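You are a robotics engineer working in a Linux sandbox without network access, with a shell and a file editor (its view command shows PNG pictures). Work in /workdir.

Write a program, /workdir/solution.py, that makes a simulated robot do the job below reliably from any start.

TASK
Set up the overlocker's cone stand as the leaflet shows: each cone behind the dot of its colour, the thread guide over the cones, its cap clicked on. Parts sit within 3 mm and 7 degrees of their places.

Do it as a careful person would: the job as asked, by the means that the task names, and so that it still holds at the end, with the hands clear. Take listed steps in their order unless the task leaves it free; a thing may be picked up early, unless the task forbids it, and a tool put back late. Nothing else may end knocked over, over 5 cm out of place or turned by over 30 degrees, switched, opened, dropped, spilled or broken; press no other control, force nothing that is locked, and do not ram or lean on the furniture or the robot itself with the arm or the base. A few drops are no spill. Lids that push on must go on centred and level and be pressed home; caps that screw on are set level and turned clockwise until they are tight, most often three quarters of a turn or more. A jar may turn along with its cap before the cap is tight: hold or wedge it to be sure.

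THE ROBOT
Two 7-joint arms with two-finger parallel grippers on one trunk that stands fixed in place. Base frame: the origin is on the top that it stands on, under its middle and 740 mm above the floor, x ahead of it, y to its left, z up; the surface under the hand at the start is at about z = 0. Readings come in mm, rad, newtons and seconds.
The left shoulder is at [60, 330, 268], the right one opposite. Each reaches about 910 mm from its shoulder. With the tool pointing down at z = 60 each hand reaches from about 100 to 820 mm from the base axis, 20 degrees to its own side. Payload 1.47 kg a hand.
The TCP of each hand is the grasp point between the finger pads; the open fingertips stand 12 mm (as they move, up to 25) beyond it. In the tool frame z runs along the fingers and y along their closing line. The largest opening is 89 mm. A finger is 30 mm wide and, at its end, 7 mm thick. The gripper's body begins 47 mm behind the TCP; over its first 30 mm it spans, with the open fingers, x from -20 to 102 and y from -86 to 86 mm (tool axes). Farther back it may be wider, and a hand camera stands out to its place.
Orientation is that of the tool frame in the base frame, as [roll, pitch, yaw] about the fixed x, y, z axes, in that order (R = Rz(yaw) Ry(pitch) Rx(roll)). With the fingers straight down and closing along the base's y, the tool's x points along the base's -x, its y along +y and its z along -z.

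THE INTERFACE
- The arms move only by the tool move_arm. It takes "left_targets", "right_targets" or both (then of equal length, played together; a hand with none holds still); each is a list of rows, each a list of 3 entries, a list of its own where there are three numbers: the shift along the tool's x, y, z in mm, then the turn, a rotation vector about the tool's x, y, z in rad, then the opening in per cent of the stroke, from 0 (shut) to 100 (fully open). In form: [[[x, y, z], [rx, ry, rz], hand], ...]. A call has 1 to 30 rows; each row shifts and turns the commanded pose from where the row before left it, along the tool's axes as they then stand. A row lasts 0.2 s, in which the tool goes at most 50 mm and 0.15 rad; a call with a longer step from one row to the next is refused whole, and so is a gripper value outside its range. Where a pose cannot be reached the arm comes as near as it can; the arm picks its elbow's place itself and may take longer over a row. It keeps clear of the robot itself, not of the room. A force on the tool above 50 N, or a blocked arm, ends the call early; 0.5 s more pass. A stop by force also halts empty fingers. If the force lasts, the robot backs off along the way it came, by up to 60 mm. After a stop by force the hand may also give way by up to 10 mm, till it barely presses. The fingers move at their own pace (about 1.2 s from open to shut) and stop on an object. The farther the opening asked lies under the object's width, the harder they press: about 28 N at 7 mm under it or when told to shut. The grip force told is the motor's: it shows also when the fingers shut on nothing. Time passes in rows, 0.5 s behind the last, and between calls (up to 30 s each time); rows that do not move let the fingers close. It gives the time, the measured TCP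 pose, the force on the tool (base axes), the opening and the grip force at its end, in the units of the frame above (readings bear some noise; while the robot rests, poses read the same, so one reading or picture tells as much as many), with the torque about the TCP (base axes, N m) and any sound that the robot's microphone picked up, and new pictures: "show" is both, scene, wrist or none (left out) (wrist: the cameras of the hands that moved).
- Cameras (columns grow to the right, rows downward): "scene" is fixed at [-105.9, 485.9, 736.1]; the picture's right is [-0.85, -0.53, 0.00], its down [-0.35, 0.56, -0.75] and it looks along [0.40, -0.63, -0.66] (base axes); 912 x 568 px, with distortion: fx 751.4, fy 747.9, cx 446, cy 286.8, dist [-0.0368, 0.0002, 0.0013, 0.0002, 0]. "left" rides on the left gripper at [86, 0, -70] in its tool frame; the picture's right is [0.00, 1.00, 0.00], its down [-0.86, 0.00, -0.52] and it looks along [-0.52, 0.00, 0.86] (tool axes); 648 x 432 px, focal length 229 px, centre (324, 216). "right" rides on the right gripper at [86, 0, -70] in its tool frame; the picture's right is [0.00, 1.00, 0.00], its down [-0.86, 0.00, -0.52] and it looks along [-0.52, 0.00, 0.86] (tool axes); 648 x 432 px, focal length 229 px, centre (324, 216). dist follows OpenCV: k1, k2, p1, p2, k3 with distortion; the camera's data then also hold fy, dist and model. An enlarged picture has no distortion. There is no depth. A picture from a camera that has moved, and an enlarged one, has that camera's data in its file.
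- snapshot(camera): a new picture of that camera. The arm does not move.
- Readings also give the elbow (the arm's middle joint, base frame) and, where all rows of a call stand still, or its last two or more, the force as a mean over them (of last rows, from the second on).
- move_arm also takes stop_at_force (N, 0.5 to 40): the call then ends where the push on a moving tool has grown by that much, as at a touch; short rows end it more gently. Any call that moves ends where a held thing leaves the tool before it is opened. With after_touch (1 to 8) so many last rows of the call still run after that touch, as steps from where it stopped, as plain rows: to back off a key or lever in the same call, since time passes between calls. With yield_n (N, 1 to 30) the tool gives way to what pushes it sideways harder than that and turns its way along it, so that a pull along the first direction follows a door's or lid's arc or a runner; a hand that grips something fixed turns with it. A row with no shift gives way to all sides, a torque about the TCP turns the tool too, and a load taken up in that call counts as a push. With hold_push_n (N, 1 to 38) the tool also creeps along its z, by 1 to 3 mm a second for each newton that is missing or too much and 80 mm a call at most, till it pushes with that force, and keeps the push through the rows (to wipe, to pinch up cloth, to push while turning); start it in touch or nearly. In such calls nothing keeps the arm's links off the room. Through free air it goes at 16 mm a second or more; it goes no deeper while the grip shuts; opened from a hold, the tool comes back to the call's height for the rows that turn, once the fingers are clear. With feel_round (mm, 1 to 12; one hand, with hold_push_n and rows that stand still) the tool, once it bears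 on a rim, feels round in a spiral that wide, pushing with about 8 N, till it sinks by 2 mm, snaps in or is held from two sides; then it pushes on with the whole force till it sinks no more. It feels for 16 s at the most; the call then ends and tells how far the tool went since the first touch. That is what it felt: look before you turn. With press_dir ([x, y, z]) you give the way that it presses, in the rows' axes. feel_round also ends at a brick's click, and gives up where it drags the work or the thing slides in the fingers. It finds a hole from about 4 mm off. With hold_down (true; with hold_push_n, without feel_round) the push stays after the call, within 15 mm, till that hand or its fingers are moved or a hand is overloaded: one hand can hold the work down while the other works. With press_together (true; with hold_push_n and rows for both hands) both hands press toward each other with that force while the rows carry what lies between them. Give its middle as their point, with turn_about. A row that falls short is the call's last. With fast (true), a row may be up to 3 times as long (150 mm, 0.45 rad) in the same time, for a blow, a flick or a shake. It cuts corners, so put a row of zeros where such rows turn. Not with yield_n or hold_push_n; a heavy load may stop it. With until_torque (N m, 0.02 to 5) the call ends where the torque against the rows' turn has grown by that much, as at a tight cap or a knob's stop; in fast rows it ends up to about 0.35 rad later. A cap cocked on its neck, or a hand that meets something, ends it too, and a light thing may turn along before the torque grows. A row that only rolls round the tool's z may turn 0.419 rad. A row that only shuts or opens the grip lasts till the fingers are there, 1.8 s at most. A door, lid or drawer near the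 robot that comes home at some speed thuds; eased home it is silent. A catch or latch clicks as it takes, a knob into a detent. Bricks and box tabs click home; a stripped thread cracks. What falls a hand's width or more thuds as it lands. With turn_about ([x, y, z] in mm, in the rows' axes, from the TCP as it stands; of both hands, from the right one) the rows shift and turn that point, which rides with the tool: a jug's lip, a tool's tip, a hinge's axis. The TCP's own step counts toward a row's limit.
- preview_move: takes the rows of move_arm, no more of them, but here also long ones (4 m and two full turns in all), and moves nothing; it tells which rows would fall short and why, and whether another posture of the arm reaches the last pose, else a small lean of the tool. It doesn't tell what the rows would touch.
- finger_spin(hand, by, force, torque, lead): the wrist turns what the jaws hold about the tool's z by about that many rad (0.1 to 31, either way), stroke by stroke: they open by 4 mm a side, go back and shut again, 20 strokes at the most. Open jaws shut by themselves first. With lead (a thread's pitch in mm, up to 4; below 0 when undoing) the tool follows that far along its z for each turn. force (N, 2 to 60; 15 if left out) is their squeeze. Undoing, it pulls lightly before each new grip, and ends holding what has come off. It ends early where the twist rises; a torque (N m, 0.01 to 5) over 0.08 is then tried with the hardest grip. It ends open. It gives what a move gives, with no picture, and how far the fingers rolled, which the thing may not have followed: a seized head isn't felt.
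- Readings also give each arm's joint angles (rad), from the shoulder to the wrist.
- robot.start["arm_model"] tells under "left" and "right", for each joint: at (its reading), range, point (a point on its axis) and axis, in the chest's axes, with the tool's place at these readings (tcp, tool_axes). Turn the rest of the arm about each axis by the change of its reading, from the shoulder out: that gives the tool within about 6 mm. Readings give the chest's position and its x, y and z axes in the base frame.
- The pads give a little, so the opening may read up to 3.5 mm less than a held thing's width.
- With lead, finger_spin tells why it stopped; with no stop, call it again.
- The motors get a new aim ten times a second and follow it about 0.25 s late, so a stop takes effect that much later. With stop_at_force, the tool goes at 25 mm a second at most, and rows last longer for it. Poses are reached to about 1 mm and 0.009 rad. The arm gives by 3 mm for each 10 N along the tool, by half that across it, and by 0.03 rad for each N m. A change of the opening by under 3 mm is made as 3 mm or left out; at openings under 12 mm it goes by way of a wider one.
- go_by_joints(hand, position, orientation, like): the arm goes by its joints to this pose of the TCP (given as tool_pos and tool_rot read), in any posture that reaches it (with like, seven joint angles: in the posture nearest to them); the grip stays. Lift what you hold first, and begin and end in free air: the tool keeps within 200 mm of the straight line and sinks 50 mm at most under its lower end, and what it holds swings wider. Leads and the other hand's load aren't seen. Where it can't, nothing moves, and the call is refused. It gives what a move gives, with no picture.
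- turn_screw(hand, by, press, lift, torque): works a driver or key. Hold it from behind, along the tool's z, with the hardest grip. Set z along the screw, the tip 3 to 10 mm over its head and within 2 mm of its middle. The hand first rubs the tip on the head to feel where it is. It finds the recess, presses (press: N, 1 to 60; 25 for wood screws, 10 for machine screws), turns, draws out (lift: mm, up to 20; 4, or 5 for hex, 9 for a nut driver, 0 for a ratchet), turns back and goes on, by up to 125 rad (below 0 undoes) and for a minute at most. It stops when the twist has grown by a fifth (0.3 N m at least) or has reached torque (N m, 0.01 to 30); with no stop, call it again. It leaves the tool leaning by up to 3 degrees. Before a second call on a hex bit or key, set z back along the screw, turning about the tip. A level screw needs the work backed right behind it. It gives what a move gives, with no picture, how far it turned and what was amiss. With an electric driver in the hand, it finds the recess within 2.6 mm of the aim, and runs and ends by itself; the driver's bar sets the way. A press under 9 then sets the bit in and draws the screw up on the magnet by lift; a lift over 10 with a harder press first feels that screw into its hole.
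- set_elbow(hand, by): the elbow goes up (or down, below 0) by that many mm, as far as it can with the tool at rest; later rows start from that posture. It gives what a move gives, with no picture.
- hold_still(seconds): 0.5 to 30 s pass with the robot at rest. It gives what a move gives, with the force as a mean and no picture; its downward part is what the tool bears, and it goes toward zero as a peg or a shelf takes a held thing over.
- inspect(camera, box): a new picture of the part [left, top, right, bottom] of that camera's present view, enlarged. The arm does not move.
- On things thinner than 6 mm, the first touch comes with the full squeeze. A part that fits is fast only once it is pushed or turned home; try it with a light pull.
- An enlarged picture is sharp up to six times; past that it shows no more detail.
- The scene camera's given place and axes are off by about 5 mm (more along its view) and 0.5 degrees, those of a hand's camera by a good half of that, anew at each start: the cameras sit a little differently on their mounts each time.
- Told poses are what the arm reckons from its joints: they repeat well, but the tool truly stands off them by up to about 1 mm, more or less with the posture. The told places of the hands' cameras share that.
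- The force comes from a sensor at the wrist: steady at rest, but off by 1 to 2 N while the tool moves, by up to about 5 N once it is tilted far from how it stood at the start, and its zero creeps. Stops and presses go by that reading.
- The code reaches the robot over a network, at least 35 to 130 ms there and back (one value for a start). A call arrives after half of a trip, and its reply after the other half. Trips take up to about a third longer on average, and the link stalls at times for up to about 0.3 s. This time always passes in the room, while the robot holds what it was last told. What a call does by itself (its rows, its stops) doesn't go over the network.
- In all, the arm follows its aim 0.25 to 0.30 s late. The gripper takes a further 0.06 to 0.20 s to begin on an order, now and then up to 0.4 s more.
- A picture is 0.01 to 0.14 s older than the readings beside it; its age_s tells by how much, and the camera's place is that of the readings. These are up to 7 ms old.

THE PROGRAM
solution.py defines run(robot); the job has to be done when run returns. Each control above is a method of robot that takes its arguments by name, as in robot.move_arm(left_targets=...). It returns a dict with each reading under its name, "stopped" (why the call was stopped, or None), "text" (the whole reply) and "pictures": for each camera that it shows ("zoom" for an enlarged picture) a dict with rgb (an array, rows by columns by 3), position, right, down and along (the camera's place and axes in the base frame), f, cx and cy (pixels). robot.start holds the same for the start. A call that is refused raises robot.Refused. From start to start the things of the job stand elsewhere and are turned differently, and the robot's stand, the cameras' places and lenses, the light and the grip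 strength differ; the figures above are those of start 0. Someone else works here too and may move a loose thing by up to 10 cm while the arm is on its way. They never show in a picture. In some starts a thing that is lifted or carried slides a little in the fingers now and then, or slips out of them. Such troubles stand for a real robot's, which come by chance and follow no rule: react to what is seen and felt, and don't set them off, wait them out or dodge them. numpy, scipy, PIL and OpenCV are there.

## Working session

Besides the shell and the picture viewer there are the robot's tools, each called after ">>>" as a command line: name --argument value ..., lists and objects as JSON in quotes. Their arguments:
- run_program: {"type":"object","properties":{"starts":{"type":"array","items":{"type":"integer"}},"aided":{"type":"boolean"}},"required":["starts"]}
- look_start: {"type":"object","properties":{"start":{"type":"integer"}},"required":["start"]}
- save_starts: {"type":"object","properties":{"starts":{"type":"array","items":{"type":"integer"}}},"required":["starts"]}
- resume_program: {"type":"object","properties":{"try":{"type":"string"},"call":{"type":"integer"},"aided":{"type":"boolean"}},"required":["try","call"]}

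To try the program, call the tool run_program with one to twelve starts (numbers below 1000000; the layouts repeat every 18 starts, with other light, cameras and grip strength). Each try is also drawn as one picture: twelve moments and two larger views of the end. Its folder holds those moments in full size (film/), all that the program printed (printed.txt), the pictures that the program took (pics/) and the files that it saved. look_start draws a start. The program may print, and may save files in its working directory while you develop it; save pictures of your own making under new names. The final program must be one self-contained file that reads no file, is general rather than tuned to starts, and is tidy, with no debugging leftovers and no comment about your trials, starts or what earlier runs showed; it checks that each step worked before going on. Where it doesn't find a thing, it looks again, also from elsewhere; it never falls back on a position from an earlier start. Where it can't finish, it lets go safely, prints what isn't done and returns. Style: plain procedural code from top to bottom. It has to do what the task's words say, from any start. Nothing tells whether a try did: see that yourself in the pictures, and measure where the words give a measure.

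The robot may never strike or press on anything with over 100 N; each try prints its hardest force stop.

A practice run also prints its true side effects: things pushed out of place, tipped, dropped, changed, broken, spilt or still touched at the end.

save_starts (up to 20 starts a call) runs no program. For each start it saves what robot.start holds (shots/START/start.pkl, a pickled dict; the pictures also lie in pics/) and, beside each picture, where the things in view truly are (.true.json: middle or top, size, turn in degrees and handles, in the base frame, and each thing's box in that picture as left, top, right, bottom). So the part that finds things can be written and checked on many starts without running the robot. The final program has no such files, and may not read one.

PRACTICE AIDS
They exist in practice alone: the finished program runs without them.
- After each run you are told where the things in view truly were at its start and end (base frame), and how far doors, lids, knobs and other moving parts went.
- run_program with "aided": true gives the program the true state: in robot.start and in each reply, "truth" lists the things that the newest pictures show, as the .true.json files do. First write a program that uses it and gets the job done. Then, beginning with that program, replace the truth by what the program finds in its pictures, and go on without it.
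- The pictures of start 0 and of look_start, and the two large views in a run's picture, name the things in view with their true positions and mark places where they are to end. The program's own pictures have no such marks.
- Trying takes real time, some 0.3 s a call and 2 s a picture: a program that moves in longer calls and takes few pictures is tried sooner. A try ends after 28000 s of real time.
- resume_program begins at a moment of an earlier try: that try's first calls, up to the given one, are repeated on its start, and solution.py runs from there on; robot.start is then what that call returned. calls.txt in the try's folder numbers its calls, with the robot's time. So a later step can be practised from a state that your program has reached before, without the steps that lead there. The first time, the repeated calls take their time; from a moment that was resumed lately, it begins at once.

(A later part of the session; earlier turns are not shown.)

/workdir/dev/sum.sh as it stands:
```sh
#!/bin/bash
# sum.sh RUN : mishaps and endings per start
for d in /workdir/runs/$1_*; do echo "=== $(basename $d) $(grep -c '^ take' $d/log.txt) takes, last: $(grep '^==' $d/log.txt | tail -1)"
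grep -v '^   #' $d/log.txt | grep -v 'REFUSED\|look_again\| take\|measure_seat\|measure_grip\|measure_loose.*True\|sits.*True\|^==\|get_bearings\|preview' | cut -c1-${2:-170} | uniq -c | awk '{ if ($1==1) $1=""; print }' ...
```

>>> run_program --starts '[74,75,76,77,78,79,80,83]' --aided true

```text
start 74: the program ran to its end; ended at 1096 s after 787 calls; force stops 0; side effects: none; picture: runs/027_start74/film.png
truly, at the start (base frame, mm): spool pin middle [232.0, 323.0, 59.0], turned -90.0 degrees; felt cushion middle [201.0, -264.0, 14.0], turned -123.0 degrees; cone holder middle [332.0, -265.0, 28.0], turned -90.0 degrees; yellow overlock cone middle [422.0, 195.0, 65.0], turned -90.0 degrees; spool pin middle [232.0, 271.0, 59.0], turned -90.0 degrees; felt cushion middle [72.0, -427.0, 5.0], turned -59.0 degrees; cone holder middle [347.0, -450.0, 28.0], turned 148.0 degrees; green overlock cone middle [307.0, 289.0, 65.0], turned -173.0 degrees; spool pin middle [232.0, 219.0, 59.0], turned -90.0 degrees; felt cushion middle [260.0, -462.0, 14.0], turned 77.0 degrees; cone holder middle [401.0, -283.0, 28.0], turned -123.0 degrees; blue overlock cone middle [422.0, 295.0, 65.0], turned -90.0 degrees; spool pin middle [232.0, 167.0, 59.0], turned -90.0 degrees; felt cushion middle [332.0, -353.0, 14.0], turned -90.0 degrees; cone holder middle [468.0, -299.0, 28.0], turned 89.0 degrees; red overlock cone middle [322.0, 195.0, 65.0], turned -90.0 degrees
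truly, at the end (base frame, mm): felt cushion middle [257.0, -164.0, 36.0], turned -114.0 degrees; yellow overlock cone middle [258.0, 64.0, 97.0], turned -100.0 degrees; felt cushion middle [258.0, 64.0, 36.0], turned -7.0 degrees; green overlock cone middle [256.0, -14.0, 97.0], turned 137.0 degrees; felt cushion middle [257.0, -88.0, 36.0], turned 107.0 degrees; blue overlock cone middle [257.0, -89.0, 97.0], turned -60.0 degrees; felt cushion middle [258.0, -12.0, 36.0], turned -17.0 degrees; red overlock cone middle [257.0, -164.0, 97.0], turned -152.0 degrees; thick mast middle [306.0, -50.0, 100.0], turned -180.0 degrees; thin mast middle [302.0, -50.0, 212.0], turned -180.0 degrees; thread guide middle [277.0, -49.0, 250.0], turned -91.0 degrees; mast cap middle [300.0, -50.0, 268.0], turned -30.0 degrees

start 75: the program ran to its end; ended at 1385 s after 1148 calls; force stops 35, the hardest at 73 N; side effects: none; picture: runs/027_start75/film.png
truly, at the start (base frame, mm): spool pin middle [232.0, 173.0, 59.0], turned -90.0 degrees; felt cushion middle [253.0, -477.0, 14.0], turned -4.0 degrees; cone holder middle [326.0, -431.0, 28.0], turned -76.0 degrees; yellow overlock cone middle [422.0, 45.0, 65.0], turned -90.0 degrees; spool pin middle [232.0, 121.0, 59.0], turned -90.0 degrees; felt cushion middle [126.0, -497.0, 5.0], turned -77.0 degrees; cone holder middle [332.0, -591.0, 28.0], turned -90.0 degrees; green overlock cone middle [322.0, 145.0, 65.0], turned -90.0 degrees; spool pin middle [232.0, 69.0, 59.0], turned -90.0 degrees; felt cushion middle [109.0, -624.0, 5.0], turned 19.0 degrees; cone holder middle [404.0, -428.0, 28.0], turned 45.0 degrees; blue overlock cone middle [422.0, 145.0, 65.0], turned -90.0 degrees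; spool pin middle [232.0, 17.0, 59.0], turned -90.0 degrees; felt cushion middle [332.0, -503.0, 14.0], turned -90.0 degrees; cone holder middle [400.0, -528.0, 28.0], turned -68.0 degrees; red overlock cone middle [322.0, 45.0, 65.0], turned -90.0 degrees
truly, at the end (base frame, mm): spool pin middle [257.0, -86.0, 63.0], turned -90.0 degrees; felt cushion middle [257.0, -239.0, 36.0], turned 35.0 degrees; cone holder middle [257.0, -86.0, 60.0], turned 103.0 degrees; yellow overlock cone middle [257.0, -86.0, 97.0], turned -80.0 degrees; spool pin middle [257.0, -162.0, 63.0], turned -101.0 degrees; felt cushion middle [257.0, -315.0, 36.0], turned 2.0 degrees; cone holder middle [258.0, -239.0, 60.0], turned -29.0 degrees; green overlock cone middle [258.0, -162.0, 97.0], turned -119.0 degrees; spool pin middle [257.0, -238.0, 63.0], turned -112.0 degrees; felt cushion middle [257.0, -162.0, 36.0], turned 57.0 degrees; cone holder middle [258.0, -162.0, 60.0], turned -176.0 degrees; blue overlock cone middle [258.0, -238.0, 97.0], turned -140.0 degrees; spool pin middle [257.0, -314.0, 63.0], turned -120.0 degrees; felt cushion middle [257.0, -86.0, 36.0], turned 28.0 degrees; cone holder middle [257.0, -315.0, 60.0], turned -29.0 degrees; red overlock cone middle [257.0, -314.0, 97.0], turned -140.0 degrees

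start 76: the program ran to its end; ended at 1017 s after 759 calls; force stops 0; side effects: none; picture: runs/027_start76/film.png
truly, at the start (base frame, mm): spool pin middle [232.0, 173.0, 59.0], turned -90.0 degrees; felt cushion middle [235.0, -445.0, 14.0], turned 105.0 degrees; cone holder middle [329.0, -436.0, 28.0], turned 113.0 degrees; yellow overlock cone middle [422.0, 45.0, 65.0], turned -90.0 degrees; spool pin middle [232.0, 121.0, 59.0], turned -90.0 degrees; felt cushion middle [109.0, -513.0, 5.0], turned -170.0 degrees; cone holder middle [371.0, -597.0, 28.0], turned -26.0 degrees; green overlock cone middle [322.0, 145.0, 65.0], turned -90.0 degrees; spool pin middle [232.0, 69.0, 59.0], turned -90.0 degrees; felt cushion middle [251.0, -528.0, 14.0], turned -153.0 degrees; cone holder middle [406.0, -438.0, 28.0], turned -163.0 degrees; blue overlock cone middle [422.0, 145.0, 65.0], turned -90.0 degrees; spool pin middle [232.0, 17.0, 59.0], turned -90.0 degrees; felt cushion middle [346.0, -510.0, 14.0], turned 15.0 degrees; cone holder middle [484.0, -617.0, 25.0], turned -88.0 degrees; red overlock cone middle [322.0, 45.0, 65.0], turned -90.0 degrees
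truly, at the end (base frame, mm): spool pin middle [257.0, -86.0, 63.0], turned -90.0 degrees; felt cushion middle [257.0, -238.0, 36.0], turned 86.0 degrees; cone holder middle [258.0, -162.0, 60.0], turned 143.0 degrees; yellow overlock cone middle [257.0, -85.0, 97.0], turned -90.0 degrees; spool pin middle [257.0, -162.0, 63.0], turned -109.0 degrees; felt cushion middle [257.0, -314.0, 36.0], turned -75.0 degrees; cone holder middle [257.0, -313.0, 60.0], turned 64.0 degrees; green overlock cone middle [257.0, -161.0, 97.0], turned -120.0 degrees; spool pin middle [257.0, -238.0, 63.0], turned -115.0 degrees; felt cushion middle [257.0, -161.0, 36.0], turned -19.0 degrees; cone holder middle [257.0, -238.0, 60.0], turned -93.0 degrees; blue overlock cone middle [258.0, -237.0, 97.0], turned -130.0 degrees; spool pin middle [257.0, -314.0, 63.0], turned -116.0 degrees; felt cushion middle [257.0, -86.0, 36.0], turned 33.0 degrees; red overlock cone middle [257.0, -312.0, 97.0], turned -138.0 degrees; thick mast middle [306.0, -199.0, 100.0], turned 90.0 degrees

start 77: the program ran to its end; ended at 626 s after 448 calls; force stops 0; side effects: none; picture: runs/027_start77/film.png
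truly, at the start (base frame, mm): spool pin middle [232.0, 173.0, 59.0], turned -90.0 degrees; felt cushion middle [115.0, -434.0, 5.0], turned 23.0 degrees; cone holder middle [312.0, -435.0, 28.0], turned 71.0 degrees; yellow overlock cone middle [408.0, 34.0, 65.0], turned -123.0 degrees; spool pin middle [232.0, 121.0, 59.0], turned -90.0 degrees; felt cushion middle [239.0, -612.0, 14.0], turned 158.0 degrees; cone holder middle [332.0, -591.0, 28.0], turned -90.0 degrees; green overlock cone middle [322.0, 145.0, 65.0], turned -90.0 degrees; spool pin middle [232.0, 69.0, 59.0], turned -90.0 degrees; felt cushion middle [37.0, -570.0, 5.0], turned 167.0 degrees; cone holder middle [424.0, -391.0, 28.0], turned 176.0 degrees; blue overlock cone middle [437.0, 136.0, 65.0], turned 14.0 degrees; spool pin middle [232.0, 17.0, 59.0], turned -90.0 degrees; felt cushion middle [350.0, -523.0, 14.0], turned -77.0 degrees; cone holder middle [415.0, -639.0, 26.0], turned 83.0 degrees; red overlock cone middle [322.0, 45.0, 65.0], turned -90.0 degrees
truly, at the end (base frame, mm): spool pin middle [257.0, -86.0, 63.0], turned -150.0 degrees; felt cushion middle [257.0, -162.0, 36.0], turned 83.0 degrees; cone holder middle [312.0, -435.0, 28.0], turned 71.0 degrees; yellow overlock cone middle [408.0, 34.0, 65.0], turned -123.0 degrees; spool pin middle [257.0, -162.0, 63.0], turned -99.0 degrees; felt cushion middle [257.0, -315.0, 41.0], turned -143.0 degrees; green overlock cone middle [322.0, 145.0, 65.0], turned -90.0 degrees; spool pin middle [257.0, -237.0, 63.0], turned -113.0 degrees; felt cushion middle [267.0, -269.0, 36.0], turned 74.0 degrees; cone holder middle [424.0, -391.0, 28.0], turned 176.0 degrees; blue overlock cone middle [437.0, 136.0, 65.0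], turned 14.0 degrees; spool pin middle [257.0, -315.0, 63.0], turned -119.0 degrees; felt cushion middle [257.0, -237.0, 44.0], turned -136.0 degrees; cone holder middle [415.0, -639.0, 26.0], turned 82.0 degrees; red overlock cone middle [322.0, 45.0, 65.0], turned -90.0 degrees; thick mast middle [407.0, -35.0, 92.0], turned -90.0 degrees

start 78: the program ran to its end; ended at 890 s after 687 calls; force stops 0; side effects: none; picture: runs/027_start78/film.png
truly, at the start (base frame, mm): spool pin middle [232.0, 373.0, 59.0], turned -90.0 degrees; felt cushion middle [111.0, -203.0, 5.0], turned -23.0 degrees; cone holder middle [377.0, -218.0, 28.0], turned 78.0 degrees; yellow overlock cone middle [422.0, 245.0, 65.0], turned -90.0 degrees; spool pin middle [232.0, 321.0, 59.0], turned -90.0 degrees; cone holder middle [350.0, -329.0, 28.0], turned -143.0 degrees; green overlock cone middle [322.0, 345.0, 65.0], turned -90.0 degrees; spool pin middle [232.0, 269.0, 59.0], turned -90.0 degrees; cone holder middle [441.0, -209.0, 28.0], turned -94.0 degrees; blue overlock cone middle [436.0, 333.0, 65.0], turned 116.0 degrees; spool pin middle [232.0, 217.0, 59.0], turned -90.0 degrees; felt cushion middle [479.0, -372.0, 12.0], turned 89.0 degrees; cone holder middle [424.0, -303.0, 28.0], turned -90.0 degrees; red overlock cone middle [322.0, 245.0, 65.0], turned -90.0 degrees; thick mast middle [407.0, 165.0, 92.0], turned -90.0 degrees; thin mast middle [357.0, -155.0, 66.0], turned -90.0 degrees
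truly, at the end (base frame, mm): felt cushion middle [257.0, -114.0, 36.0], turned 168.0 degrees; yellow overlock cone middle [256.0, 115.0, 97.0], turned -90.0 degrees; felt cushion middle [257.0, -38.0, 36.0], turned -7.0 degrees; green overlock cone middle [258.0, 37.0, 97.0], turned -150.0 degrees; blue overlock cone middle [257.0, -39.0, 97.0], turned -15.0 degrees; felt cushion middle [256.0, 115.0, 36.0], turned -152.0 degrees; red overlock cone middle [258.0, -115.0, 97.0], turned 160.0 degrees; thick mast middle [306.0, 1.0, 100.0], turned -180.0 degrees; thin mast middle [302.0, 2.0, 212.0], turned 90.0 degrees; thread guide middle [277.0, 3.0, 250.0], turned -89.0 degrees; mast cap middle [299.0, 3.0, 268.0], turned -5.0 degrees

start 79: the program ran to its end; ended at 2024 s after 1418 calls; force stops 0; side effects: none; picture: runs/027_start79/film.png
truly, at the start (base frame, mm): spool pin middle [232.0, 173.0, 59.0], turned -90.0 degrees; felt cushion middle [178.0, -425.0, 11.0], turned -58.0 degrees; cone holder middle [332.0, -415.0, 28.0], turned -90.0 degrees; yellow overlock cone middle [422.0, 45.0, 65.0], turned -90.0 degrees; spool pin middle [232.0, 121.0, 59.0], turned -90.0 degrees; felt cushion middle [146.0, -518.0, 5.0], turned -70.0 degrees; cone holder middle [321.0, -572.0, 28.0], turned -46.0 degrees; green overlock cone middle [322.0, 145.0, 65.0], turned -90.0 degrees; spool pin middle [232.0, 69.0, 59.0], turned -90.0 degrees; felt cushion middle [176.0, -621.0, 11.0], turned 134.0 degrees; cone holder middle [424.0, -415.0, 28.0], turned -90.0 degrees; blue overlock cone middle [420.0, 125.0, 65.0], turned -94.0 degrees; spool pin middle [232.0, 17.0, 59.0], turned -90.0 degrees; felt cushion middle [325.0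, -489.0, 14.0], turned -156.0 degrees; cone holder middle [466.0, -546.0, 28.0], turned 105.0 degrees; red overlock cone middle [322.0, 45.0, 65.0], turned -90.0 degrees
truly, at the end (base frame, mm): felt cushion middle [257.0, -86.0, 36.0], turned 122.0 degrees; yellow overlock cone middle [257.0, -85.0, 97.0], turned -80.0 degrees; felt cushion middle [258.0, -313.0, 36.0], turned -31.0 degrees; green overlock cone middle [257.0, -164.0, 97.0], turned -120.0 degrees; felt cushion middle [258.0, -162.0, 36.0], turned -138.0 degrees; blue overlock cone middle [257.0, -240.0, 97.0], turned -124.0 degrees; felt cushion middle [257.0, -238.0, 36.0], turned 163.0 degrees; red overlock cone middle [258.0, -313.0, 97.0], turned 160.0 degrees; thick mast middle [306.0, -200.0, 100.0], turned -180.0 degrees; thin mast middle [302.0, -200.0, 212.0], turned -180.0 degrees; thread guide middle [277.0, -200.0, 249.0], turned -90.0 degrees; mast cap middle [427.0, -652.0, 12.0], turned -108.0 degrees

start 80: the program ran to its end; ended at 966 s after 712 calls; force stops 0; side effects: none; picture: runs/027_start80/film.png
truly, at the start (base frame, mm): spool pin middle [232.0, 173.0, 59.0], turned -90.0 degrees; felt cushion middle [212.0, -398.0, 14.0], turned 101.0 degrees; cone holder middle [332.0, -415.0, 28.0], turned -90.0 degrees; yellow overlock cone middle [426.0, 68.0, 65.0], turned 77.0 degrees; spool pin middle [232.0, 121.0, 59.0], turned -90.0 degrees; felt cushion middle [210.0, -503.0, 14.0], turned -120.0 degrees; cone holder middle [348.0, -584.0, 28.0], turned 98.0 degrees; green overlock cone middle [322.0, 145.0, 65.0], turned -90.0 degrees; spool pin middle [232.0, 69.0, 59.0], turned -90.0 degrees; felt cushion middle [15.0, -567.0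, 5.0], turned -146.0 degrees; cone holder middle [417.0, -378.0, 28.0], turned -60.0 degrees; blue overlock cone middle [422.0, 145.0, 65.0], turned -90.0 degrees; spool pin middle [232.0, 17.0, 59.0], turned -90.0 degrees; felt cushion middle [327.0, -489.0, 14.0], turned 48.0 degrees; cone holder middle [487.0, -519.0, 24.0], turned -23.0 degrees; red overlock cone middle [322.0, 45.0, 65.0], turned -90.0 degrees
truly, at the end (base frame, mm): felt cushion middle [257.0, -314.0, 36.0], turned 153.0 degrees; yellow overlock cone middle [257.0, -86.0, 97.0], turned 87.0 degrees; felt cushion middle [257.0, -238.0, 36.0], turned -102.0 degrees; green overlock cone middle [257.0, -162.0, 97.0], turned -120.0 degrees; felt cushion middle [257.0, -161.0, 36.0], turned -87.0 degrees; blue overlock cone middle [258.0, -237.0, 97.0], turned -120.0 degrees; felt cushion middle [257.0, -86.0, 36.0], turned -143.0 degrees; red overlock cone middle [256.0, -312.0, 97.0], turned 148.0 degrees; thick mast middle [306.0, -200.0, 100.0], turned -180.0 degrees; thin mast middle [302.0, -199.0, 212.0], turned -90.0 degrees; thread guide middle [277.0, -199.0, 250.0], turned -90.0 degrees; mast cap middle [300.0, -199.0, 268.0], turned 30.0 degrees

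start 83: the program ran to its end; ended at 930 s after 732 calls; force stops 0; side effects: none; picture: runs/027_start83/film.png
truly, at the start (base frame, mm): spool pin middle [232.0, 473.0, 59.0], turned -90.0 degrees; cone holder middle [307.0, -104.0, 28.0], turned 66.0 degrees; yellow overlock cone middle [433.0, 344.0, 65.0], turned -157.0 degrees; spool pin middle [232.0, 421.0, 59.0], turned -90.0 degrees; cone holder middle [469.0, -288.0, 28.0], turned -136.0 degrees; green overlock cone middle [322.0, 445.0, 65.0], turned -90.0 degrees; spool pin middle [232.0, 369.0, 59.0], turned -90.0 degrees; felt cushion middle [252.0, -304.0, 14.0], turned -87.0 degrees; cone holder middle [420.0, -134.0, 28.0], turned -15.0 degrees; blue overlock cone middle [411.0, 464.0, 65.0], turned -35.0 degrees; spool pin middle [232.0, 317.0, 59.0], turned -90.0 degrees; felt cushion middle [335.0, -182.0, 14.0], turned -154.0 degrees; cone holder middle [393.0, -275.0, 28.0], turned 10.0 degrees; red overlock cone middle [322.0, 345.0, 65.0], turned -90.0 degrees; thick mast middle [407.0, 265.0, 92.0], turned -90.0 degrees; thin mast middle [357.0, -55.0, 66.0], turned -90.0 degrees
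truly, at the end (base frame, mm): felt cushion middle [257.0, 138.0, 36.0], turned 1.0 degrees; yellow overlock cone middle [258.0, 215.0, 97.0], turned -147.0 degrees; felt cushion middle [257.0, 214.0, 36.0], turned -175.0 degrees; green overlock cone middle [258.0, 137.0, 97.0], turned -170.0 degrees; felt cushion middle [257.0, -14.0, 36.0], turned -90.0 degrees; blue overlock cone middle [258.0, 60.0, 97.0], turned -125.0 degrees; felt cushion middle [257.0, 62.0, 36.0], turned -13.0 degrees; red overlock cone middle [256.0, -15.0, 97.0], turned -80.0 degrees; thick mast middle [306.0, 101.0, 100.0], turned -180.0 degrees; thin mast middle [302.0, 101.0, 212.0], turned -90.0 degrees; thread guide middle [277.0, 102.0, 250.0], turned -90.0 degrees; mast cap middle [299.0, 102.0, 268.0], turned -16.0 degrees
```

```bash
cd /workdir; pkill -f "free -m" ; pkill -f 'sleep 10'; sort -n tmp/mem.txt | tail -1; dev/sum.sh 027 230 24
```

```text
2084
=== 027_start74 23 takes, last: == cap 0 real 1854 cpu 94
 cone 1: the fingers did not close on it as they should
 v067 look_around [5s] -cone/r(322,197,64) s0.66 +cone/r(355,144,64) s0.58 TRUE (356, 143, 65)/0
      3 thin mast 1: it does not go into its seat
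 The cone stand is set up.
=== 027_start75 55 takes, last: == cap 0 real 1278 cpu 81
 cap 1: the arm met something on its way
 v114 look_around [0s]
 cap 1: the hand met something on its way
 v116 look_around [0s]
 cap 1: the arm met something on its way
 v117 look_around [0s]
 cap 1: the arm met something on its way
 v118 look_around [0s]
 cap 1: the arm met something on its way
 v119 look_around [0s]
 cap 1: the arm met something on its way
 v120 look_around [0s]
 cap 1: the arm met something on its way
 v121 look_around [0s]
 cap 1: the arm met something on its way
 v122 look_around [0s]
 cap 1: the arm met something on its way
 v123 look_around [0s]
 cap 1: the arm met something on its way
 v124 look_around [0s]
 cap 1: the arm met something on its way
 v125 look_around [0s]
 cap 1: the arm met something on its way
 v126 look_around [0s]
=== 027_start76 21 takes, last: == cap 0 real 1765 cpu 76
 thick mast 1: it does not go into its seat
      3 thin mast 1: it does not go into its seat
 The cone stand is set up.
=== 027_start77 10 takes, last: == felt 3 real 779 cpu 66
 felt 1: it slipped out of the fingers
 v026 look_around [3s] +felt(268,-269,36) s0.61 TRUE (115, -434, 5)/0 (239, -612, 14)/0 (267, -269, 36)/180 (350, -523, 14)/0
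 v045 survey [7s] TRUE (267, -269, 36)/180
 v046 survey [7s] TRUE (267, -269, 36)/180
 v047 survey [7s] +felt(276,-263,46) s0.30 TRUE (267, -269, 36)/180
 v048 survey [7s] TRUE (267, -269, 36)/180
 Not done: felt 4, holder 1, holder 2, holder 3, holder 4, cone 1, cone 2, cone 3, cone 4, thick mast 1, thin mast 1, guide 1, cap 1
=== 027_start78 20 takes, last: == cap 0 real 1628 cpu 110
      2 thin mast 1: it does not go into its seat
 The cone stand is set up.
=== 027_start79 54 takes, last: == cap 0 real 1554 cpu 91
      2 thin mast 1: it does not go into its seat
 v121 survey [21s] +cap(426,-647,13) s0.37
      3 cap 1: it does not go into its seat
 cap 1: the fingers did not close on it as they should
 v139 look_around [0s]
 cap 1: the fingers met something on the way down
 v144 look_around [0s]
 cap 1: the fingers met something on the way down
 v147 look_around [0s]
 cap 1: the fingers met something on the way down
 v150 look_around [0s]
 cap 1: the fingers met something on the way down
 v153 look_around [0s]
 cap 1: the fingers met something on the way down
 v156 look_around [0s]
 cap 1: the fingers met something on the way down
 v161 look_around [0s]
 cap 1: the fingers met something on the way down
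 v164 look_around [0s]
 cap 1: the fingers met something on the way down
 v167 look_around [0s]
 cap 1: the fingers met something on the way down
 v170 look_around [0s]
 cap 1: the fingers met something on the way down
=== 027_start80 22 takes, last: == cap 0 real 1351 cpu 78
 felt 1: the fingers did not close on it as they should
 v024 look_around [0s] TRUE (212, -398, 14)/0 (210, -503, 14)/0 (15, -567, 5)/0 (327, -489, 14)/0
 v115 survey [16s] +cap(280,-199,42) L1.57 s0.56
 v116 survey [18s] +cap(411,-596,23) s0.61
 The cone stand is set up.
=== 027_start83 25 takes, last: == cap 0 real 1465 cpu 83
 felt 4: the fingers did not close on it as they should
 v040 look_around [5s] -felt(136,-227,5) s0.72 +felt(144,-150,5) s0.59 TRUE (144, -150, 5)/0
 felt 4: the left arm cannot go there
 v041 look_around [0s] TRUE (144, -150, 5)/0
 felt 4: the left arm cannot go there
 v042 look_around [0s] TRUE (144, -150, 5)/0
 The cone stand is set up.
```

```bash
cd /workdir && awk '/== thick mast/,/== guide/' runs/027_start76/log.txt | cut -c1-210 | grep -v ' J \[' | head -120
```

```text
== thick mast 0 real 1143 cpu 72
 take thick mast(406,-35,77) s0.54 right cost 3 flip False put toollean 0.00 pitch -0.00
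  v094 look_again [0s] 
   #513 698s r m [406.2 -35.1 248.6] F [ 0.7 -0.2  0. ] w 40.0 0.0    
  v095 measure_loose [0s] thick mast(407,-34,77) s0.77 d [0.8 1.2 0.2] r [ 0.2 -0.1 -0.1] True
   #515 699s r m [406.9 -34.7 211.1] F [ 0.6  0.  -0.4] w 40.0 0.1    
   #516 701s r m [406.6 -34.1 170.7] F [ 0.5 -0.3  0. ] w 40.0 0.1 [6]   
   #517 703s r m [406.7 -34.  170.9] F [ 0.3 -0.1  0.2] w 18.0 28.0    
   #519 706s r m [406.2 -34.5 199.1] F [ 0.5 -0.2 -1.2] w 18.0 28.0 [12]   
   #521 708s r m [406.6 -34.7 390.4] F [ 1.1 -0.1 -1. ] w 18.0 28.3    
   #523 712s r m [ 306.8 -197.9  270.9] F [ 0.   0.4 -1.2] w 18.0 28.1    
  v096 measure_grip [0s] d [-0.  -0.3  0. ] r [ 0.1 -0.7 -0. ] s0.66
  v097 measure_seat [0s] d [-0.2  0.3 -0. ] r [-0.   0.   0.3] s['0.78']
   #526 713s r m [ 306.9 -197.5  218.3] F [ 0.4 -0.1 -0.9] w 18.0 28.6    
   #527 715s r m [ 306.7 -197.6  210.8] F [ 0.1 -0.1  0.2] w 18.0 28.0 [5]  stopped in row 8 (right hand): touch; the  
   #528 732s r m [ 308.1 -196.7  209.6] F [ 0.7 -0.4  6.4] w 18.0 28.1 [9, 4]   {'the right tool went since the first touch': [0.5, 0.6, -1.0]}
   #529 734s r m [ 306.3 -197.5  252.4] F [ 0.4  0.2 -0.7] w 18.0 27.8    
   #530 734s r m [ 307.2 -197.   270.2] F [ 0.2  0.1 -0.8] w 18.0 28.3    
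  v098 measure_grip [0s] d [0.8 0.3 0.7] r [ 0.2 -1.1  0. ] s0.62
  v099 measure_seat [0s] d [-0.  -0.2 -0. ] r [-0.   0.   0.1] s['0.77']
   #533 736s r m [ 307.8 -197.7  216.6] F [ 0.3 -0.5 -0.8] w 18.0 27.9    
   #534 738s r m [ 308.3 -197.7  209.7] F [0.8 0.1 0. ] w 18.0 28.0 [5]  stopped in row 9 (right hand): touch; the  
   #535 756s r m [ 309.  -197.1  207.9] F [-0.3 -0.2  7.2] w 18.0 28.0 [9, 4]   {'the right tool went since the first touch': [0.8, 0.1, -1.7]}
   #536 757s r m [ 309.2 -197.5  207.8] F [0.9 0.4 0.3] w 18.0 27.2 [5]  stopped in row 2 (right hand): touch; the  
   #537 758s r m [ 309.4 -197.2  207.6] F [ 0.2 -0.4 10.9] w 18.0 27.9 [10, 2]   
   #538 759s r m [ 309.2 -197.7  207.5] F [ 0.6 -0.2 -1.3] w 18.0 28.5 [5]  stopped in row 3 (right hand): touch; the  
   #539 761s r m [ 309.7 -197.5  207.2] F [ 0.4 -0.9  8. ] w 18.0 27.6 [10, 2]   
   #540 762s r m [ 308.6 -197.6  207.4] F [1.3 0.  0.4] w 18.0 28.3 [5]  stopped in row 2 (right hand): touch; the  
   #541 763s r m [ 309.7 -197.4  207.3] F [ 0.9 -1.3  8.1] w 18.0 28.0 [10, 2]   
   #542 764s r m [ 309.3 -197.5  207.3] F [ 1.  -0.1  0.3] w 18.0 28.4 [5]  stopped in row 2 (right hand): touch; the  
   #543 766s r m [ 309.  -197.5  206.9] F [ 0.5 -0.8  8.9] w 18.0 27.9 [10, 2]   
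   #544 767s r m [ 307.7 -198.4  248.4] F [ 0.4  0.3 -1.5] w 18.0 27.8    
thick mast 1: it does not go into its seat
   #546 768s r m [ 308.2 -198.8  370.9] F [ 0.4  0.  -1.3] w 18.0 27.5    
   #548 772s r m [ 307.2 -198.   270.4] F [ 0.2 -0.4 -0.9] w 18.0 27.5    
  v100 measure_grip [0s] d [-2.7  0.   2.3] r [ 0.5 11.7 -0.1] s0.51
  v101 measure_seat [0s] d [ 0.5  0.2 -0. ] r [ 0.  -0.  -0.1] s['0.72']
   #551 774s r m [ 306.9 -196.1  215.3] F [ 0.5 -0.4 -1.1] w 18.0 28.6    
   #552 776s r m [ 307.  -196.   203.1] F [ 0.3  0.3 -0.9] w 18.0 27.9 [5]   
   #553 778s r m [ 306.9 -196.1  182.6] F [ 0.3  0.1 -1. ] w 18.0 27.9 [5]   
   #554 780s r m [ 307.6 -196.4  175.5] F [-0.1 -0.5  0.1] w 18.0 28.0 [5]  stopped in row 6 (right hand): touch; the  
   #555 781s r m [ 307.6 -196.4  175.4] F [ 0.3  0.  -0.3] w 39.6 0.0    
   #556 782s r m [ 307.6 -196.9  247.2] F [ 0.6  0.3 -0.7] w 39.6 0.0    
  v102 sits [0s] thick mast(307,-202,86) s0.74 d [-0.2 -2.2  0. ] r [ 0.3 -0.2 -0.1] True
   #559 783s r m [ 307.4 -197.1  262.9] F [ 0.3  0.  -0.3] w 39.6 0.0    
== thin mast 0 real 1376 cpu 73
 take thin mast(356,-355,52) s0.48 right cost 3 flip False put toollean 0.01 pitch -0.00
  v103 look_again [0s] 
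   #563 788s r m [ 355.8 -354.2  197.5] F [ 0.2 -0.4 -0.5] w 31.7 0.0    
  v104 measure_loose [0s] thin mast(357,-355,52) s0.73 d [ 1.1 -0.4 -0.1] r [ 0.7  0.2 -1.9] True
   #565 789s r m [ 357.1 -355.5  159.3] F [ 0.7  0.  -0.2] w 31.7 0.2    
   #566 791s r m [ 357.1 -355.6  125. ] F [ 0.3 -0.1 -0.3] w 31.7 0.0 [6]   
   #567 793s r m [ 357.2 -355.6  125.1] F [ 0.4 -0.2 -0.6] w 9.9 28.1    
   #569 796s r m [ 357.  -355.7  153.7] F [ 0.4  0.3 -0.3] w 9.9 27.6 [12]   
   #571 798s r m [ 356.7 -354.6  353.5] F [ 0.4 -0.6 -1.1] w 9.9 27.9    
   #573 800s r m [ 306.8 -199.8  344.7] F [ 0.3  0.1 -0.7] w 9.9 28.6    
  v105 measure_grip [0s] d [ 0.7 -0.5 -1.2] r [-0.2  1.2  0. ] s0.67
  v106 measure_seat [0s] d [ 0.4  1.  -0. ] r [ 0.7  0.1 -0.5] s['0.72']
   #576 801s r m [ 307.7 -199.8  307.3] F [ 0.2  0.  -0.7] w 9.9 27.7    
   #577 804s r m [ 308.3 -199.2  298. ] F [ 0.1 -0.1  3.3] w 9.9 27.8 [5]   
   #578 804s r m [ 308.5 -199.7  298. ] F [0.2 0.1 0.3] w 9.9 27.8 [5]  stopped in row 2 (right hand): touch; the  
   #579 806s r m [ 309.5 -198.2  297.9] F [ 0.1 -0.3  9.4] w 9.9 27.6 [10, 2]   
   #580 807s r m [ 309.  -198.5  297.9] F [0.6 0.2 1.4] w 9.9 28.5 [5]  stopped in row 3 (right hand): touch; the  
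   #581 809s r m [ 309.6 -198.7  297.7] F [ 0.8 -0.2  9.5] w 9.9 28.1 [10, 2]   
   #582 810s r m [ 309.3 -198.8  296.9] F [0.5 0.2 1.2] w 9.9 27.9 [5]  stopped in row 3 (right hand): touch; the  
   #583 811s r m [ 309.7 -198.9  296.7] F [0.7 0.4 8.8] w 9.9 28.2 [10, 2]   
   #584 812s r m [ 309.6 -198.7  296.6] F [0.6 0.1 0.8] w 9.9 28.0 [5]  stopped in row 2 (right hand): touch; the  
   #585 814s r m [ 309.4 -198.7  296.4] F [ 0.6 -0.1  9.7] w 9.9 28.5 [10, 2]   
   #586 814s r m [ 308.5 -199.5  332. ] F [ 0.6  0.3 -0.8] w 9.9 27.7    
   #587 815s r m [ 308.5 -199.6  345.7] F [ 0.6  0.5 -1.2] w 9.9 28.2    
  v107 measure_grip [0s] d [0.2 0.6 1.6] r [ 0.2  0.2 -0. ] s0.67
  v108 measure_seat [0s] d [-0.3  0.3 -0. ] r [ 0.  -0.3 -0.3] s['0.72']
   #590 817s r m [ 307.9 -199.7  306.4] F [ 0.5  0.2 -0.9] w 9.9 28.2    
   #591 819s r m [ 308.5 -199.6  296.6] F [ 0.5 -0.2  2.9] w 9.9 27.6 [5]   
   #592 820s r m [ 308.8 -199.1  296.6] F [ 0.6 -0.4  0.7] w 9.9 27.6 [5]  stopped in row 3 (right hand): touch; the  
   #593 822s r m [ 309.7 -199.1  296.4] F [ 0.7 -0.1  9.2] w 9.9 28.1 [10, 2]   
   #594 823s r m [ 309.1 -199.3  296.1] F [ 0.5  0.3 -0.8] w 9.9 27.7 [5]  stopped in row 2 (right hand): touch; the  
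   #595 824s r m [ 309.8 -199.2  295.7] F [ 0.5 -0.3 10.6] w 9.9 27.8 [10, 2]   
   #596 825s r m [ 309.9 -198.9  295.8] F [0.5 0.2 0.5] w 9.9 28.3 [5]  stopped in row 3 (right hand): touch; the  
   #597 827s r m [ 310.2 -199.2  295.7] F [0.5 0.4 9.3] w 9.9 27.7 [10, 2]   
   #598 828s r m [ 309.5 -199.6  295.8] F [0.7 0.  0.7] w 9.9 28.0 [5]  stopped in row 2 (right hand): touch; the  
   #599 829s r m [ 309.8 -199.1  295.8] F [1.1 0.1 9.6] w 9.9 28.1 [10, 2]   
   #600 830s r m [ 308.8 -200.   331.9] F [ 0.1 -0.4 -1.1] w 9.9 27.5    
thin mast 1: it does not go into its seat
   #602 831s r m [ 308.7 -199.9  354.1] F [ 0.5  0.3 -1.2] w 9.9 27.8    
   #604 834s r m [ 306.6 -198.6  344.2] F [ 0.5  0.5 -0.9] w 9.9 27.6    
  v109 measure_grip [0s] d [ 1.2 -0.1 -0.6] r [-0.2 -0.9  0. ] s0.60
  v110 measure_seat [0s] d [-0.5  0.1  0. ] r [0.3 0.3 0.2] s['0.72']
   #607 836s r m [ 306.1 -197.8  306.9] F [ 1.   0.  -0.6] w 9.9 28.1    
   #608 838s r m [ 306.3 -198.1  295.8] F [ 0.3 -0.3  2. ] w 9.9 27.6 [5]   
   #609 839s r m [ 306.8 -198.2  295.8] F [ 0.4 -0.1  0.3] w 9.9 27.5 [5]  stopped in row 3 (right hand): touch; the  
   #610 841s r m [ 307.8 -197.1  295.8] F [0.2 0.3 9.6] w 9.9 27.5 [10, 2]   
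   #611 842s r m [ 307.3 -197.8  295.8] F [0.5 0.5 0.7] w 9.9 28.4 [5]  stopped in row 2 (right hand): touch; the  
   #612 843s r m [ 308.1 -197.1  295.8] F [-0.2  0.3  9.9] w 9.9 27.9 [10, 2]   
   #613 844s r m [ 307.4 -197.3  295.7] F [0.6 0.1 0.8] w 9.9 27.7 [5]  stopped in row 3 (right hand): touch; the  
   #614 846s r m [ 307.8 -197.4  295.5] F [0.6 0.  9.8] w 9.9 28.1 [10, 2]   
   #615 847s r m [ 307.4 -197.   295.6] F [ 0.6  0.1 -0.2] w 9.9 28.5 [5]  stopped in row 3 (right hand): touch; the  
   #616 848s r m [ 308.1 -196.7  295.7] F [ 0.4  0.1 10. ] w 9.9 28.0 [10, 2]   
   #617 849s r m [ 307.  -197.4  331.5] F [ 0.8  0.2 -0.8] w 9.9 27.9    
   #618 850s r m [ 305.8 -198.5  344.7] F [ 0.5  0.  -0.9] w 9.9 27.7    
  v111 measure_grip [0s] d [ 1.3 -0.1 -0.4] r [-0.2 -0.6  0. ] s0.60
  v112 measure_seat [0s] d [ 0.2 -0.2  0. ] r [ 0.3  0.  -0. ] s['0.72']
   #621 852s r m [ 306.7 -197.7  307.3] F [ 0.6  0.3 -0.3] w 9.9 27.6    
   #622 854s r m [ 306.6 -197.4  296. ] F [ 0.7 -0.2 -0.3] w 9.9 27.9 [5]   
   #623 855s r m [ 307.3 -197.   296. ] F [ 0.2  0.5 -0.3] w 9.9 27.9 [5]  stopped in row 2 (right hand): touch; the  
   #624 856s r m [ 307.1 -197.1  295.9] F [-0.2  0.1  9.5] w 9.9 28.0 [10, 2]   
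   #625 858s r m [ 307.5 -197.1  296. ] F [0.5 0.1 0.1] w 9.9 28.2 [5]  stopped in row 2 (right hand): touch; the  
   #626 859s r m [ 307.6 -196.9  295.8] F [ 0.  -0.1  9.3] w 9.9 27.9 [10, 2]   
   #627 860s r m [ 307.3 -197.3  295.9] F [-0.1  0.   0.3] w 9.9 28.0 [5]  stopped in row 2 (right hand): touch; the  
   #628 862s r m [ 307.7 -196.6  295.9] F [0.1 0.3 9.8] w 9.9 27.6 [10, 2]   
   #629 863s r m [ 307.5 -196.6  295.9] F [-0.2  0.4  0.8] w 9.9 27.9 [5]  stopped in row 3 (right hand): touch; the  
   #630 864s r m [ 307.7 -196.9  295.9] F [0.1 0.4 9.4] w 9.9 27.8 [10, 2]   
   #631 865s r m [ 307.  -197.9  331.6] F [ 0.5 -0.3 -0.7] w 9.9 28.3    
thin mast 1: it does not go into its seat
   #633 866s r m [ 307.  -197.9  354.9] F [-0.1  0.2 -0.8] w 9.9 28.0    
   #635 871s r m [ 306.9 -204.2  345.4] F [ 0.3  0.  -0.8] w 9.9 28.1    
  v113 measure_grip [0s] d [ 0.6 -0.4 -0.9] r [ 0.1 -0.7  0. ] s0.62
  v114 measure_seat [0s] d [ 0.2 -0.5  0. ] r [-0.1 -0.3 -0. ] s['0.74']
   #638 872s r m [ 306.6 -205.4  308.3] F [ 0.6  0.3 -0.2] w 9.9 28.1    
   #639 875s r m [ 307.2 -205.4  296.4] F [ 0.6 -0.3 -1.4] w 9.9 27.9 [5]   
```

```bash
cd /workdir && awk '/== cap/,0' runs/027_start75/log.txt | cut -c1-260 | head -40;  grep get_bear runs/027_start75/log.txt | cut -c1-1500
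```

```text
== cap 0 real 1278 cpu 81
 take cap(553,-797,17) L0.51 s0.51 right cost 76 flip False stop [ 432.5 -474.7    9. ] L0.0 toollean 0.42 pitch 0.80
   #599 777s r J [ 549.2 -798.6  348.1] F [ 0.1 -1.1  0.4] w 44.1 0.1  [-0.8  0.4  0.   1.3  0.1  1.   0.3]  
  v113 look_again [1s] -cap(553,-797,17) L0.51 s0.51 +cap(753,-603,15) L1.22 s0.33
 take cap(753,-603,15) L1.22 s0.33 right cost 152 flip False stop [ 423.8 -400.7   20.8] L1.6 toollean 0.63 pitch 1.85
   #601 783s r J [ 706.4 -654.6  347.7] F [-4.6 -1.   0.7] w 44.1 0.0  [-0.5  0.5  0.   1.3  0.3  0.9 -0.4] stopped (right hand): the force on the tool passed its limit at 50 N (the readings are fro {'stops so far': '1, the hardest at 50 N', 'stopped (right ha
cap 1: the arm met something on its way
   #602 784s r m [ 706.6 -654.3  347.4] F [-2.1 -0.9  1.3] w 41.0 0.1    {'stops so far': '1, the hardest at 50 N'}
   #603 786s r m [ 706.  -654.4  347.4] F [-2.9 -0.1 -0.2] w 88.9 0.0    {'stops so far': '1, the hardest at 50 N'}
   #604 789s r J [ 524.9 -563.4  348.3] F [ 0.3 -0.8  0.1] w 88.9 0.1  [-0.5  0.1  0.   1.5 -0.   1.5 -1.6]  {'stops so far': '1, the hardest at 50 N'}
   #608 792s r J [ 525.1 -562.9  347.9] F [ 0.2 -1.2  0.1] w 88.9 0.0  [-0.4  0.2 -0.1  1.5  0.   1.5 -0. ]  {'stops so far': '1, the hardest at 50 N'}
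   #612 795s r J [ 525.2 -563.2  347.5] F [ 0.2 -0.9  0.2] w 88.9 0.0  [-0.4  0.1 -0.1  1.5  0.   1.5  1.6]  {'stops so far': '1, the hardest at 50 N'}
  v114 look_around [0s] 
 take cap(753,-603,15) L1.22 s0.33 right cost 151 flip False stop [ 432.6 -397.1   20.8] L1.6 toollean 0.63 pitch -1.85
   #616 801s r J [ 731.7 -604.   342.7] F [-45.1  10.9   0. ] w 90.5 4.0  [-0.4  0.5 -0.1  1.3  0.4  0.8  2.5]  {'stops so far': '1, the hardest at 50 N'}
  v115 look_again [0s] 
   #619 802s r m [ 728.3 -605.7  337.6] F [-10.9  -1.1  -2.9] w 76.0 5.9   stopped in row 2 (right hand): the force on the tool passed its limit at 70 N (the reading {'stops so far': '2, the hardest at 70 N'}
cap 1: the hand met something on its way
   #620 803s r m [ 724.1 -611.7  343.3] F [-22.2  -1.    3.1] w 44.9 7.3    {'stops so far': '2, the hardest at 70 N'}
   #622 804s r m [ 724.3 -611.6  344. ] F [-17.1  -3.4  -5. ] w 43.7 4.5    {'stops so far': '2, the hardest at 70 N'}
   #623 807s r m [ 724.  -611.7  344. ] F [ 0.1 -0.7  0.3] w 88.9 0.1    {'stops so far': '2, the hardest at 70 N'}
   #624 808s r J [ 538.6 -532.9  348.4] F [ 0.5 -1.4  0.1] w 88.9 0.1  [-0.4  0.1 -0.   1.5 -0.   1.5  1.6]  {'stops so far': '2, the hardest at 70 N'}
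   #628 811s r J [ 539.1 -532.4  347.9] F [ 0.5 -1.2  0. ] w 88.9 0.1  [-0.5  0.1  0.1  1.5 -0.   1.5  0. ]  {'stops so far': '2, the hardest at 70 N'}
   #632 814s r J [ 539.  -532.5  347.7] F [ 0.3 -1.   0.2] w 88.9 0.1  [-0.4  0.2 -0.   1.5  0.   1.5 -1.6]  {'stops so far': '2, the hardest at 70 N'}
  v116 look_around [0s] 
 take cap(753,-603,15) L1.22 s0.33 right cost 201 flip False stop [ 423.8 -400.7   20.8] L1.6 toollean 0.63 pitch 1.85
   #636 822s r J [ 690.5 -573.4  343.6] F [-2.3 -1.5  0.3] w 88.9 0.0  [-0.4  0.4 -0.   1.3  0.2  1.  -0.9] stopped (right hand): the force on the tool passed its limit at 50 N (the readings are fro {'stops so far': '3, the hardest at 70 N', 'stopped (right ha
cap 1: the arm met something on its way
   #637 823s r m [ 690.4 -573.3  343.6] F [-2.2 -1.5 -0.3] w 88.9 0.0    {'stops so far': '3, the hardest at 70 N'}
   #638 823s r m [ 690.4 -573.3  343.7] F [-3.  -1.4 -0.5] w 88.9 0.0    {'stops so far': '3, the hardest at 70 N'}
   #639 825s r J [ 545.7 -517.2  348.4] F [ 0.1 -1.4  0.3] w 88.9 0.0  [-0.4  0.1  0.   1.5 -0.   1.5 -1.6]  {'stops so far': '3, the hardest at 70 N'}
   #643 828s r J [ 545.9 -517.1  347.7] F [ 0.6 -1.3  0.1] w 88.9 0.0  [-0.3  0.2 -0.1  1.5  0.   1.5 -0. ]  {'stops so far': '3, the hardest at 70 N'}
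   #647 831s r J [ 545.4 -516.8  347.8] F [ 0.4 -1.   0.2] w 88.9 0.1  [-0.3  0.1 -0.   1.5  0.   1.5  1.6]  {'stops so far': '3, the hardest at 70 N'}
  v117 look_around [0s] 
 take cap(753,-603,15) L1.22 s0.33 right cost 201 flip False stop [ 432.6 -397.1   20.8] L1.6 toollean 0.63 pitch -1.85
   #651 838s r J [ 731.3 -600.7  343.6] F [-3.5 -0.7  1.4] w 89.7 1.5  [-0.4  0.5 -0.   1.3  0.4  0.9  2.5] stopped (right hand): the force on the tool passed its limit at 53 N (the readings are fro {'stops so far': '4, the hardest at 70 N', 'stopped (right ha
cap 1: the arm met something on its way
   #652 839s r m [ 731.3 -600.7  343.5] F [-3.9 -1.1  1.8] w 89.7 0.7    {'stops so far': '4, the hardest at 70 N'}
   #653 840s r m [ 731.3 -600.7  343.5] F [-4.  -1.1  1.8] w 89.7 1.1    {'stops so far': '4, the hardest at 70 N'}
   #654 842s r J [ 543.  -524.2  348.1] F [ 0.7 -0.9  0. ] w 88.9 0.1  [-0.4  0.1  0.   1.5 -0.   1.5  1.6]  {'stops so far': '4, the hardest at 70 N'}
  v001 get_bearings [57s] +cone/r(322,45,63) s0.56 +cone/b(421,145,63) s0.54 +cone/g(323,145,63) s0.57 +cone/y(422,45,63) s0.51 +holder(326,-432,33) s0.63 +holder(399,-528,33) s0.62 +holder(403,-428,33) s0.54 +holder(331,-596,29) L0.27 s0.44 +guide(387,-200,27) s0.61 +felt(109,-623,5) s0.64 +felt(253,-474,14) s0.58 +felt(332,-503,14) s0.57 +felt(127,-494,5) s0.55 +thick mast(406,-35,77) s0.44 +thin mast(357,-354,52) s0.43 +pin(232,69,58) s0.57 +pin(233,120,58) s0.52 +pin(232,18,59) s0.51 +pin(233,172,58) s0.50 +cap(553,-797,17) L0.51 s0.51 BUILT mat(332,-84,4) s0.49 plate(250,-200,20) s0.54 rack(232,96,19) s0.52 tall block(406,-34,24) s0.45 low block(357,-355,21) s0.60 rests(437,-200,15) s0.00 ('red', 'blue', 'green', 'yellow') {'left': array([0.5, 0.7, 2.1]), 'right': array([ 0. , -1.3,  8.5])}
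```

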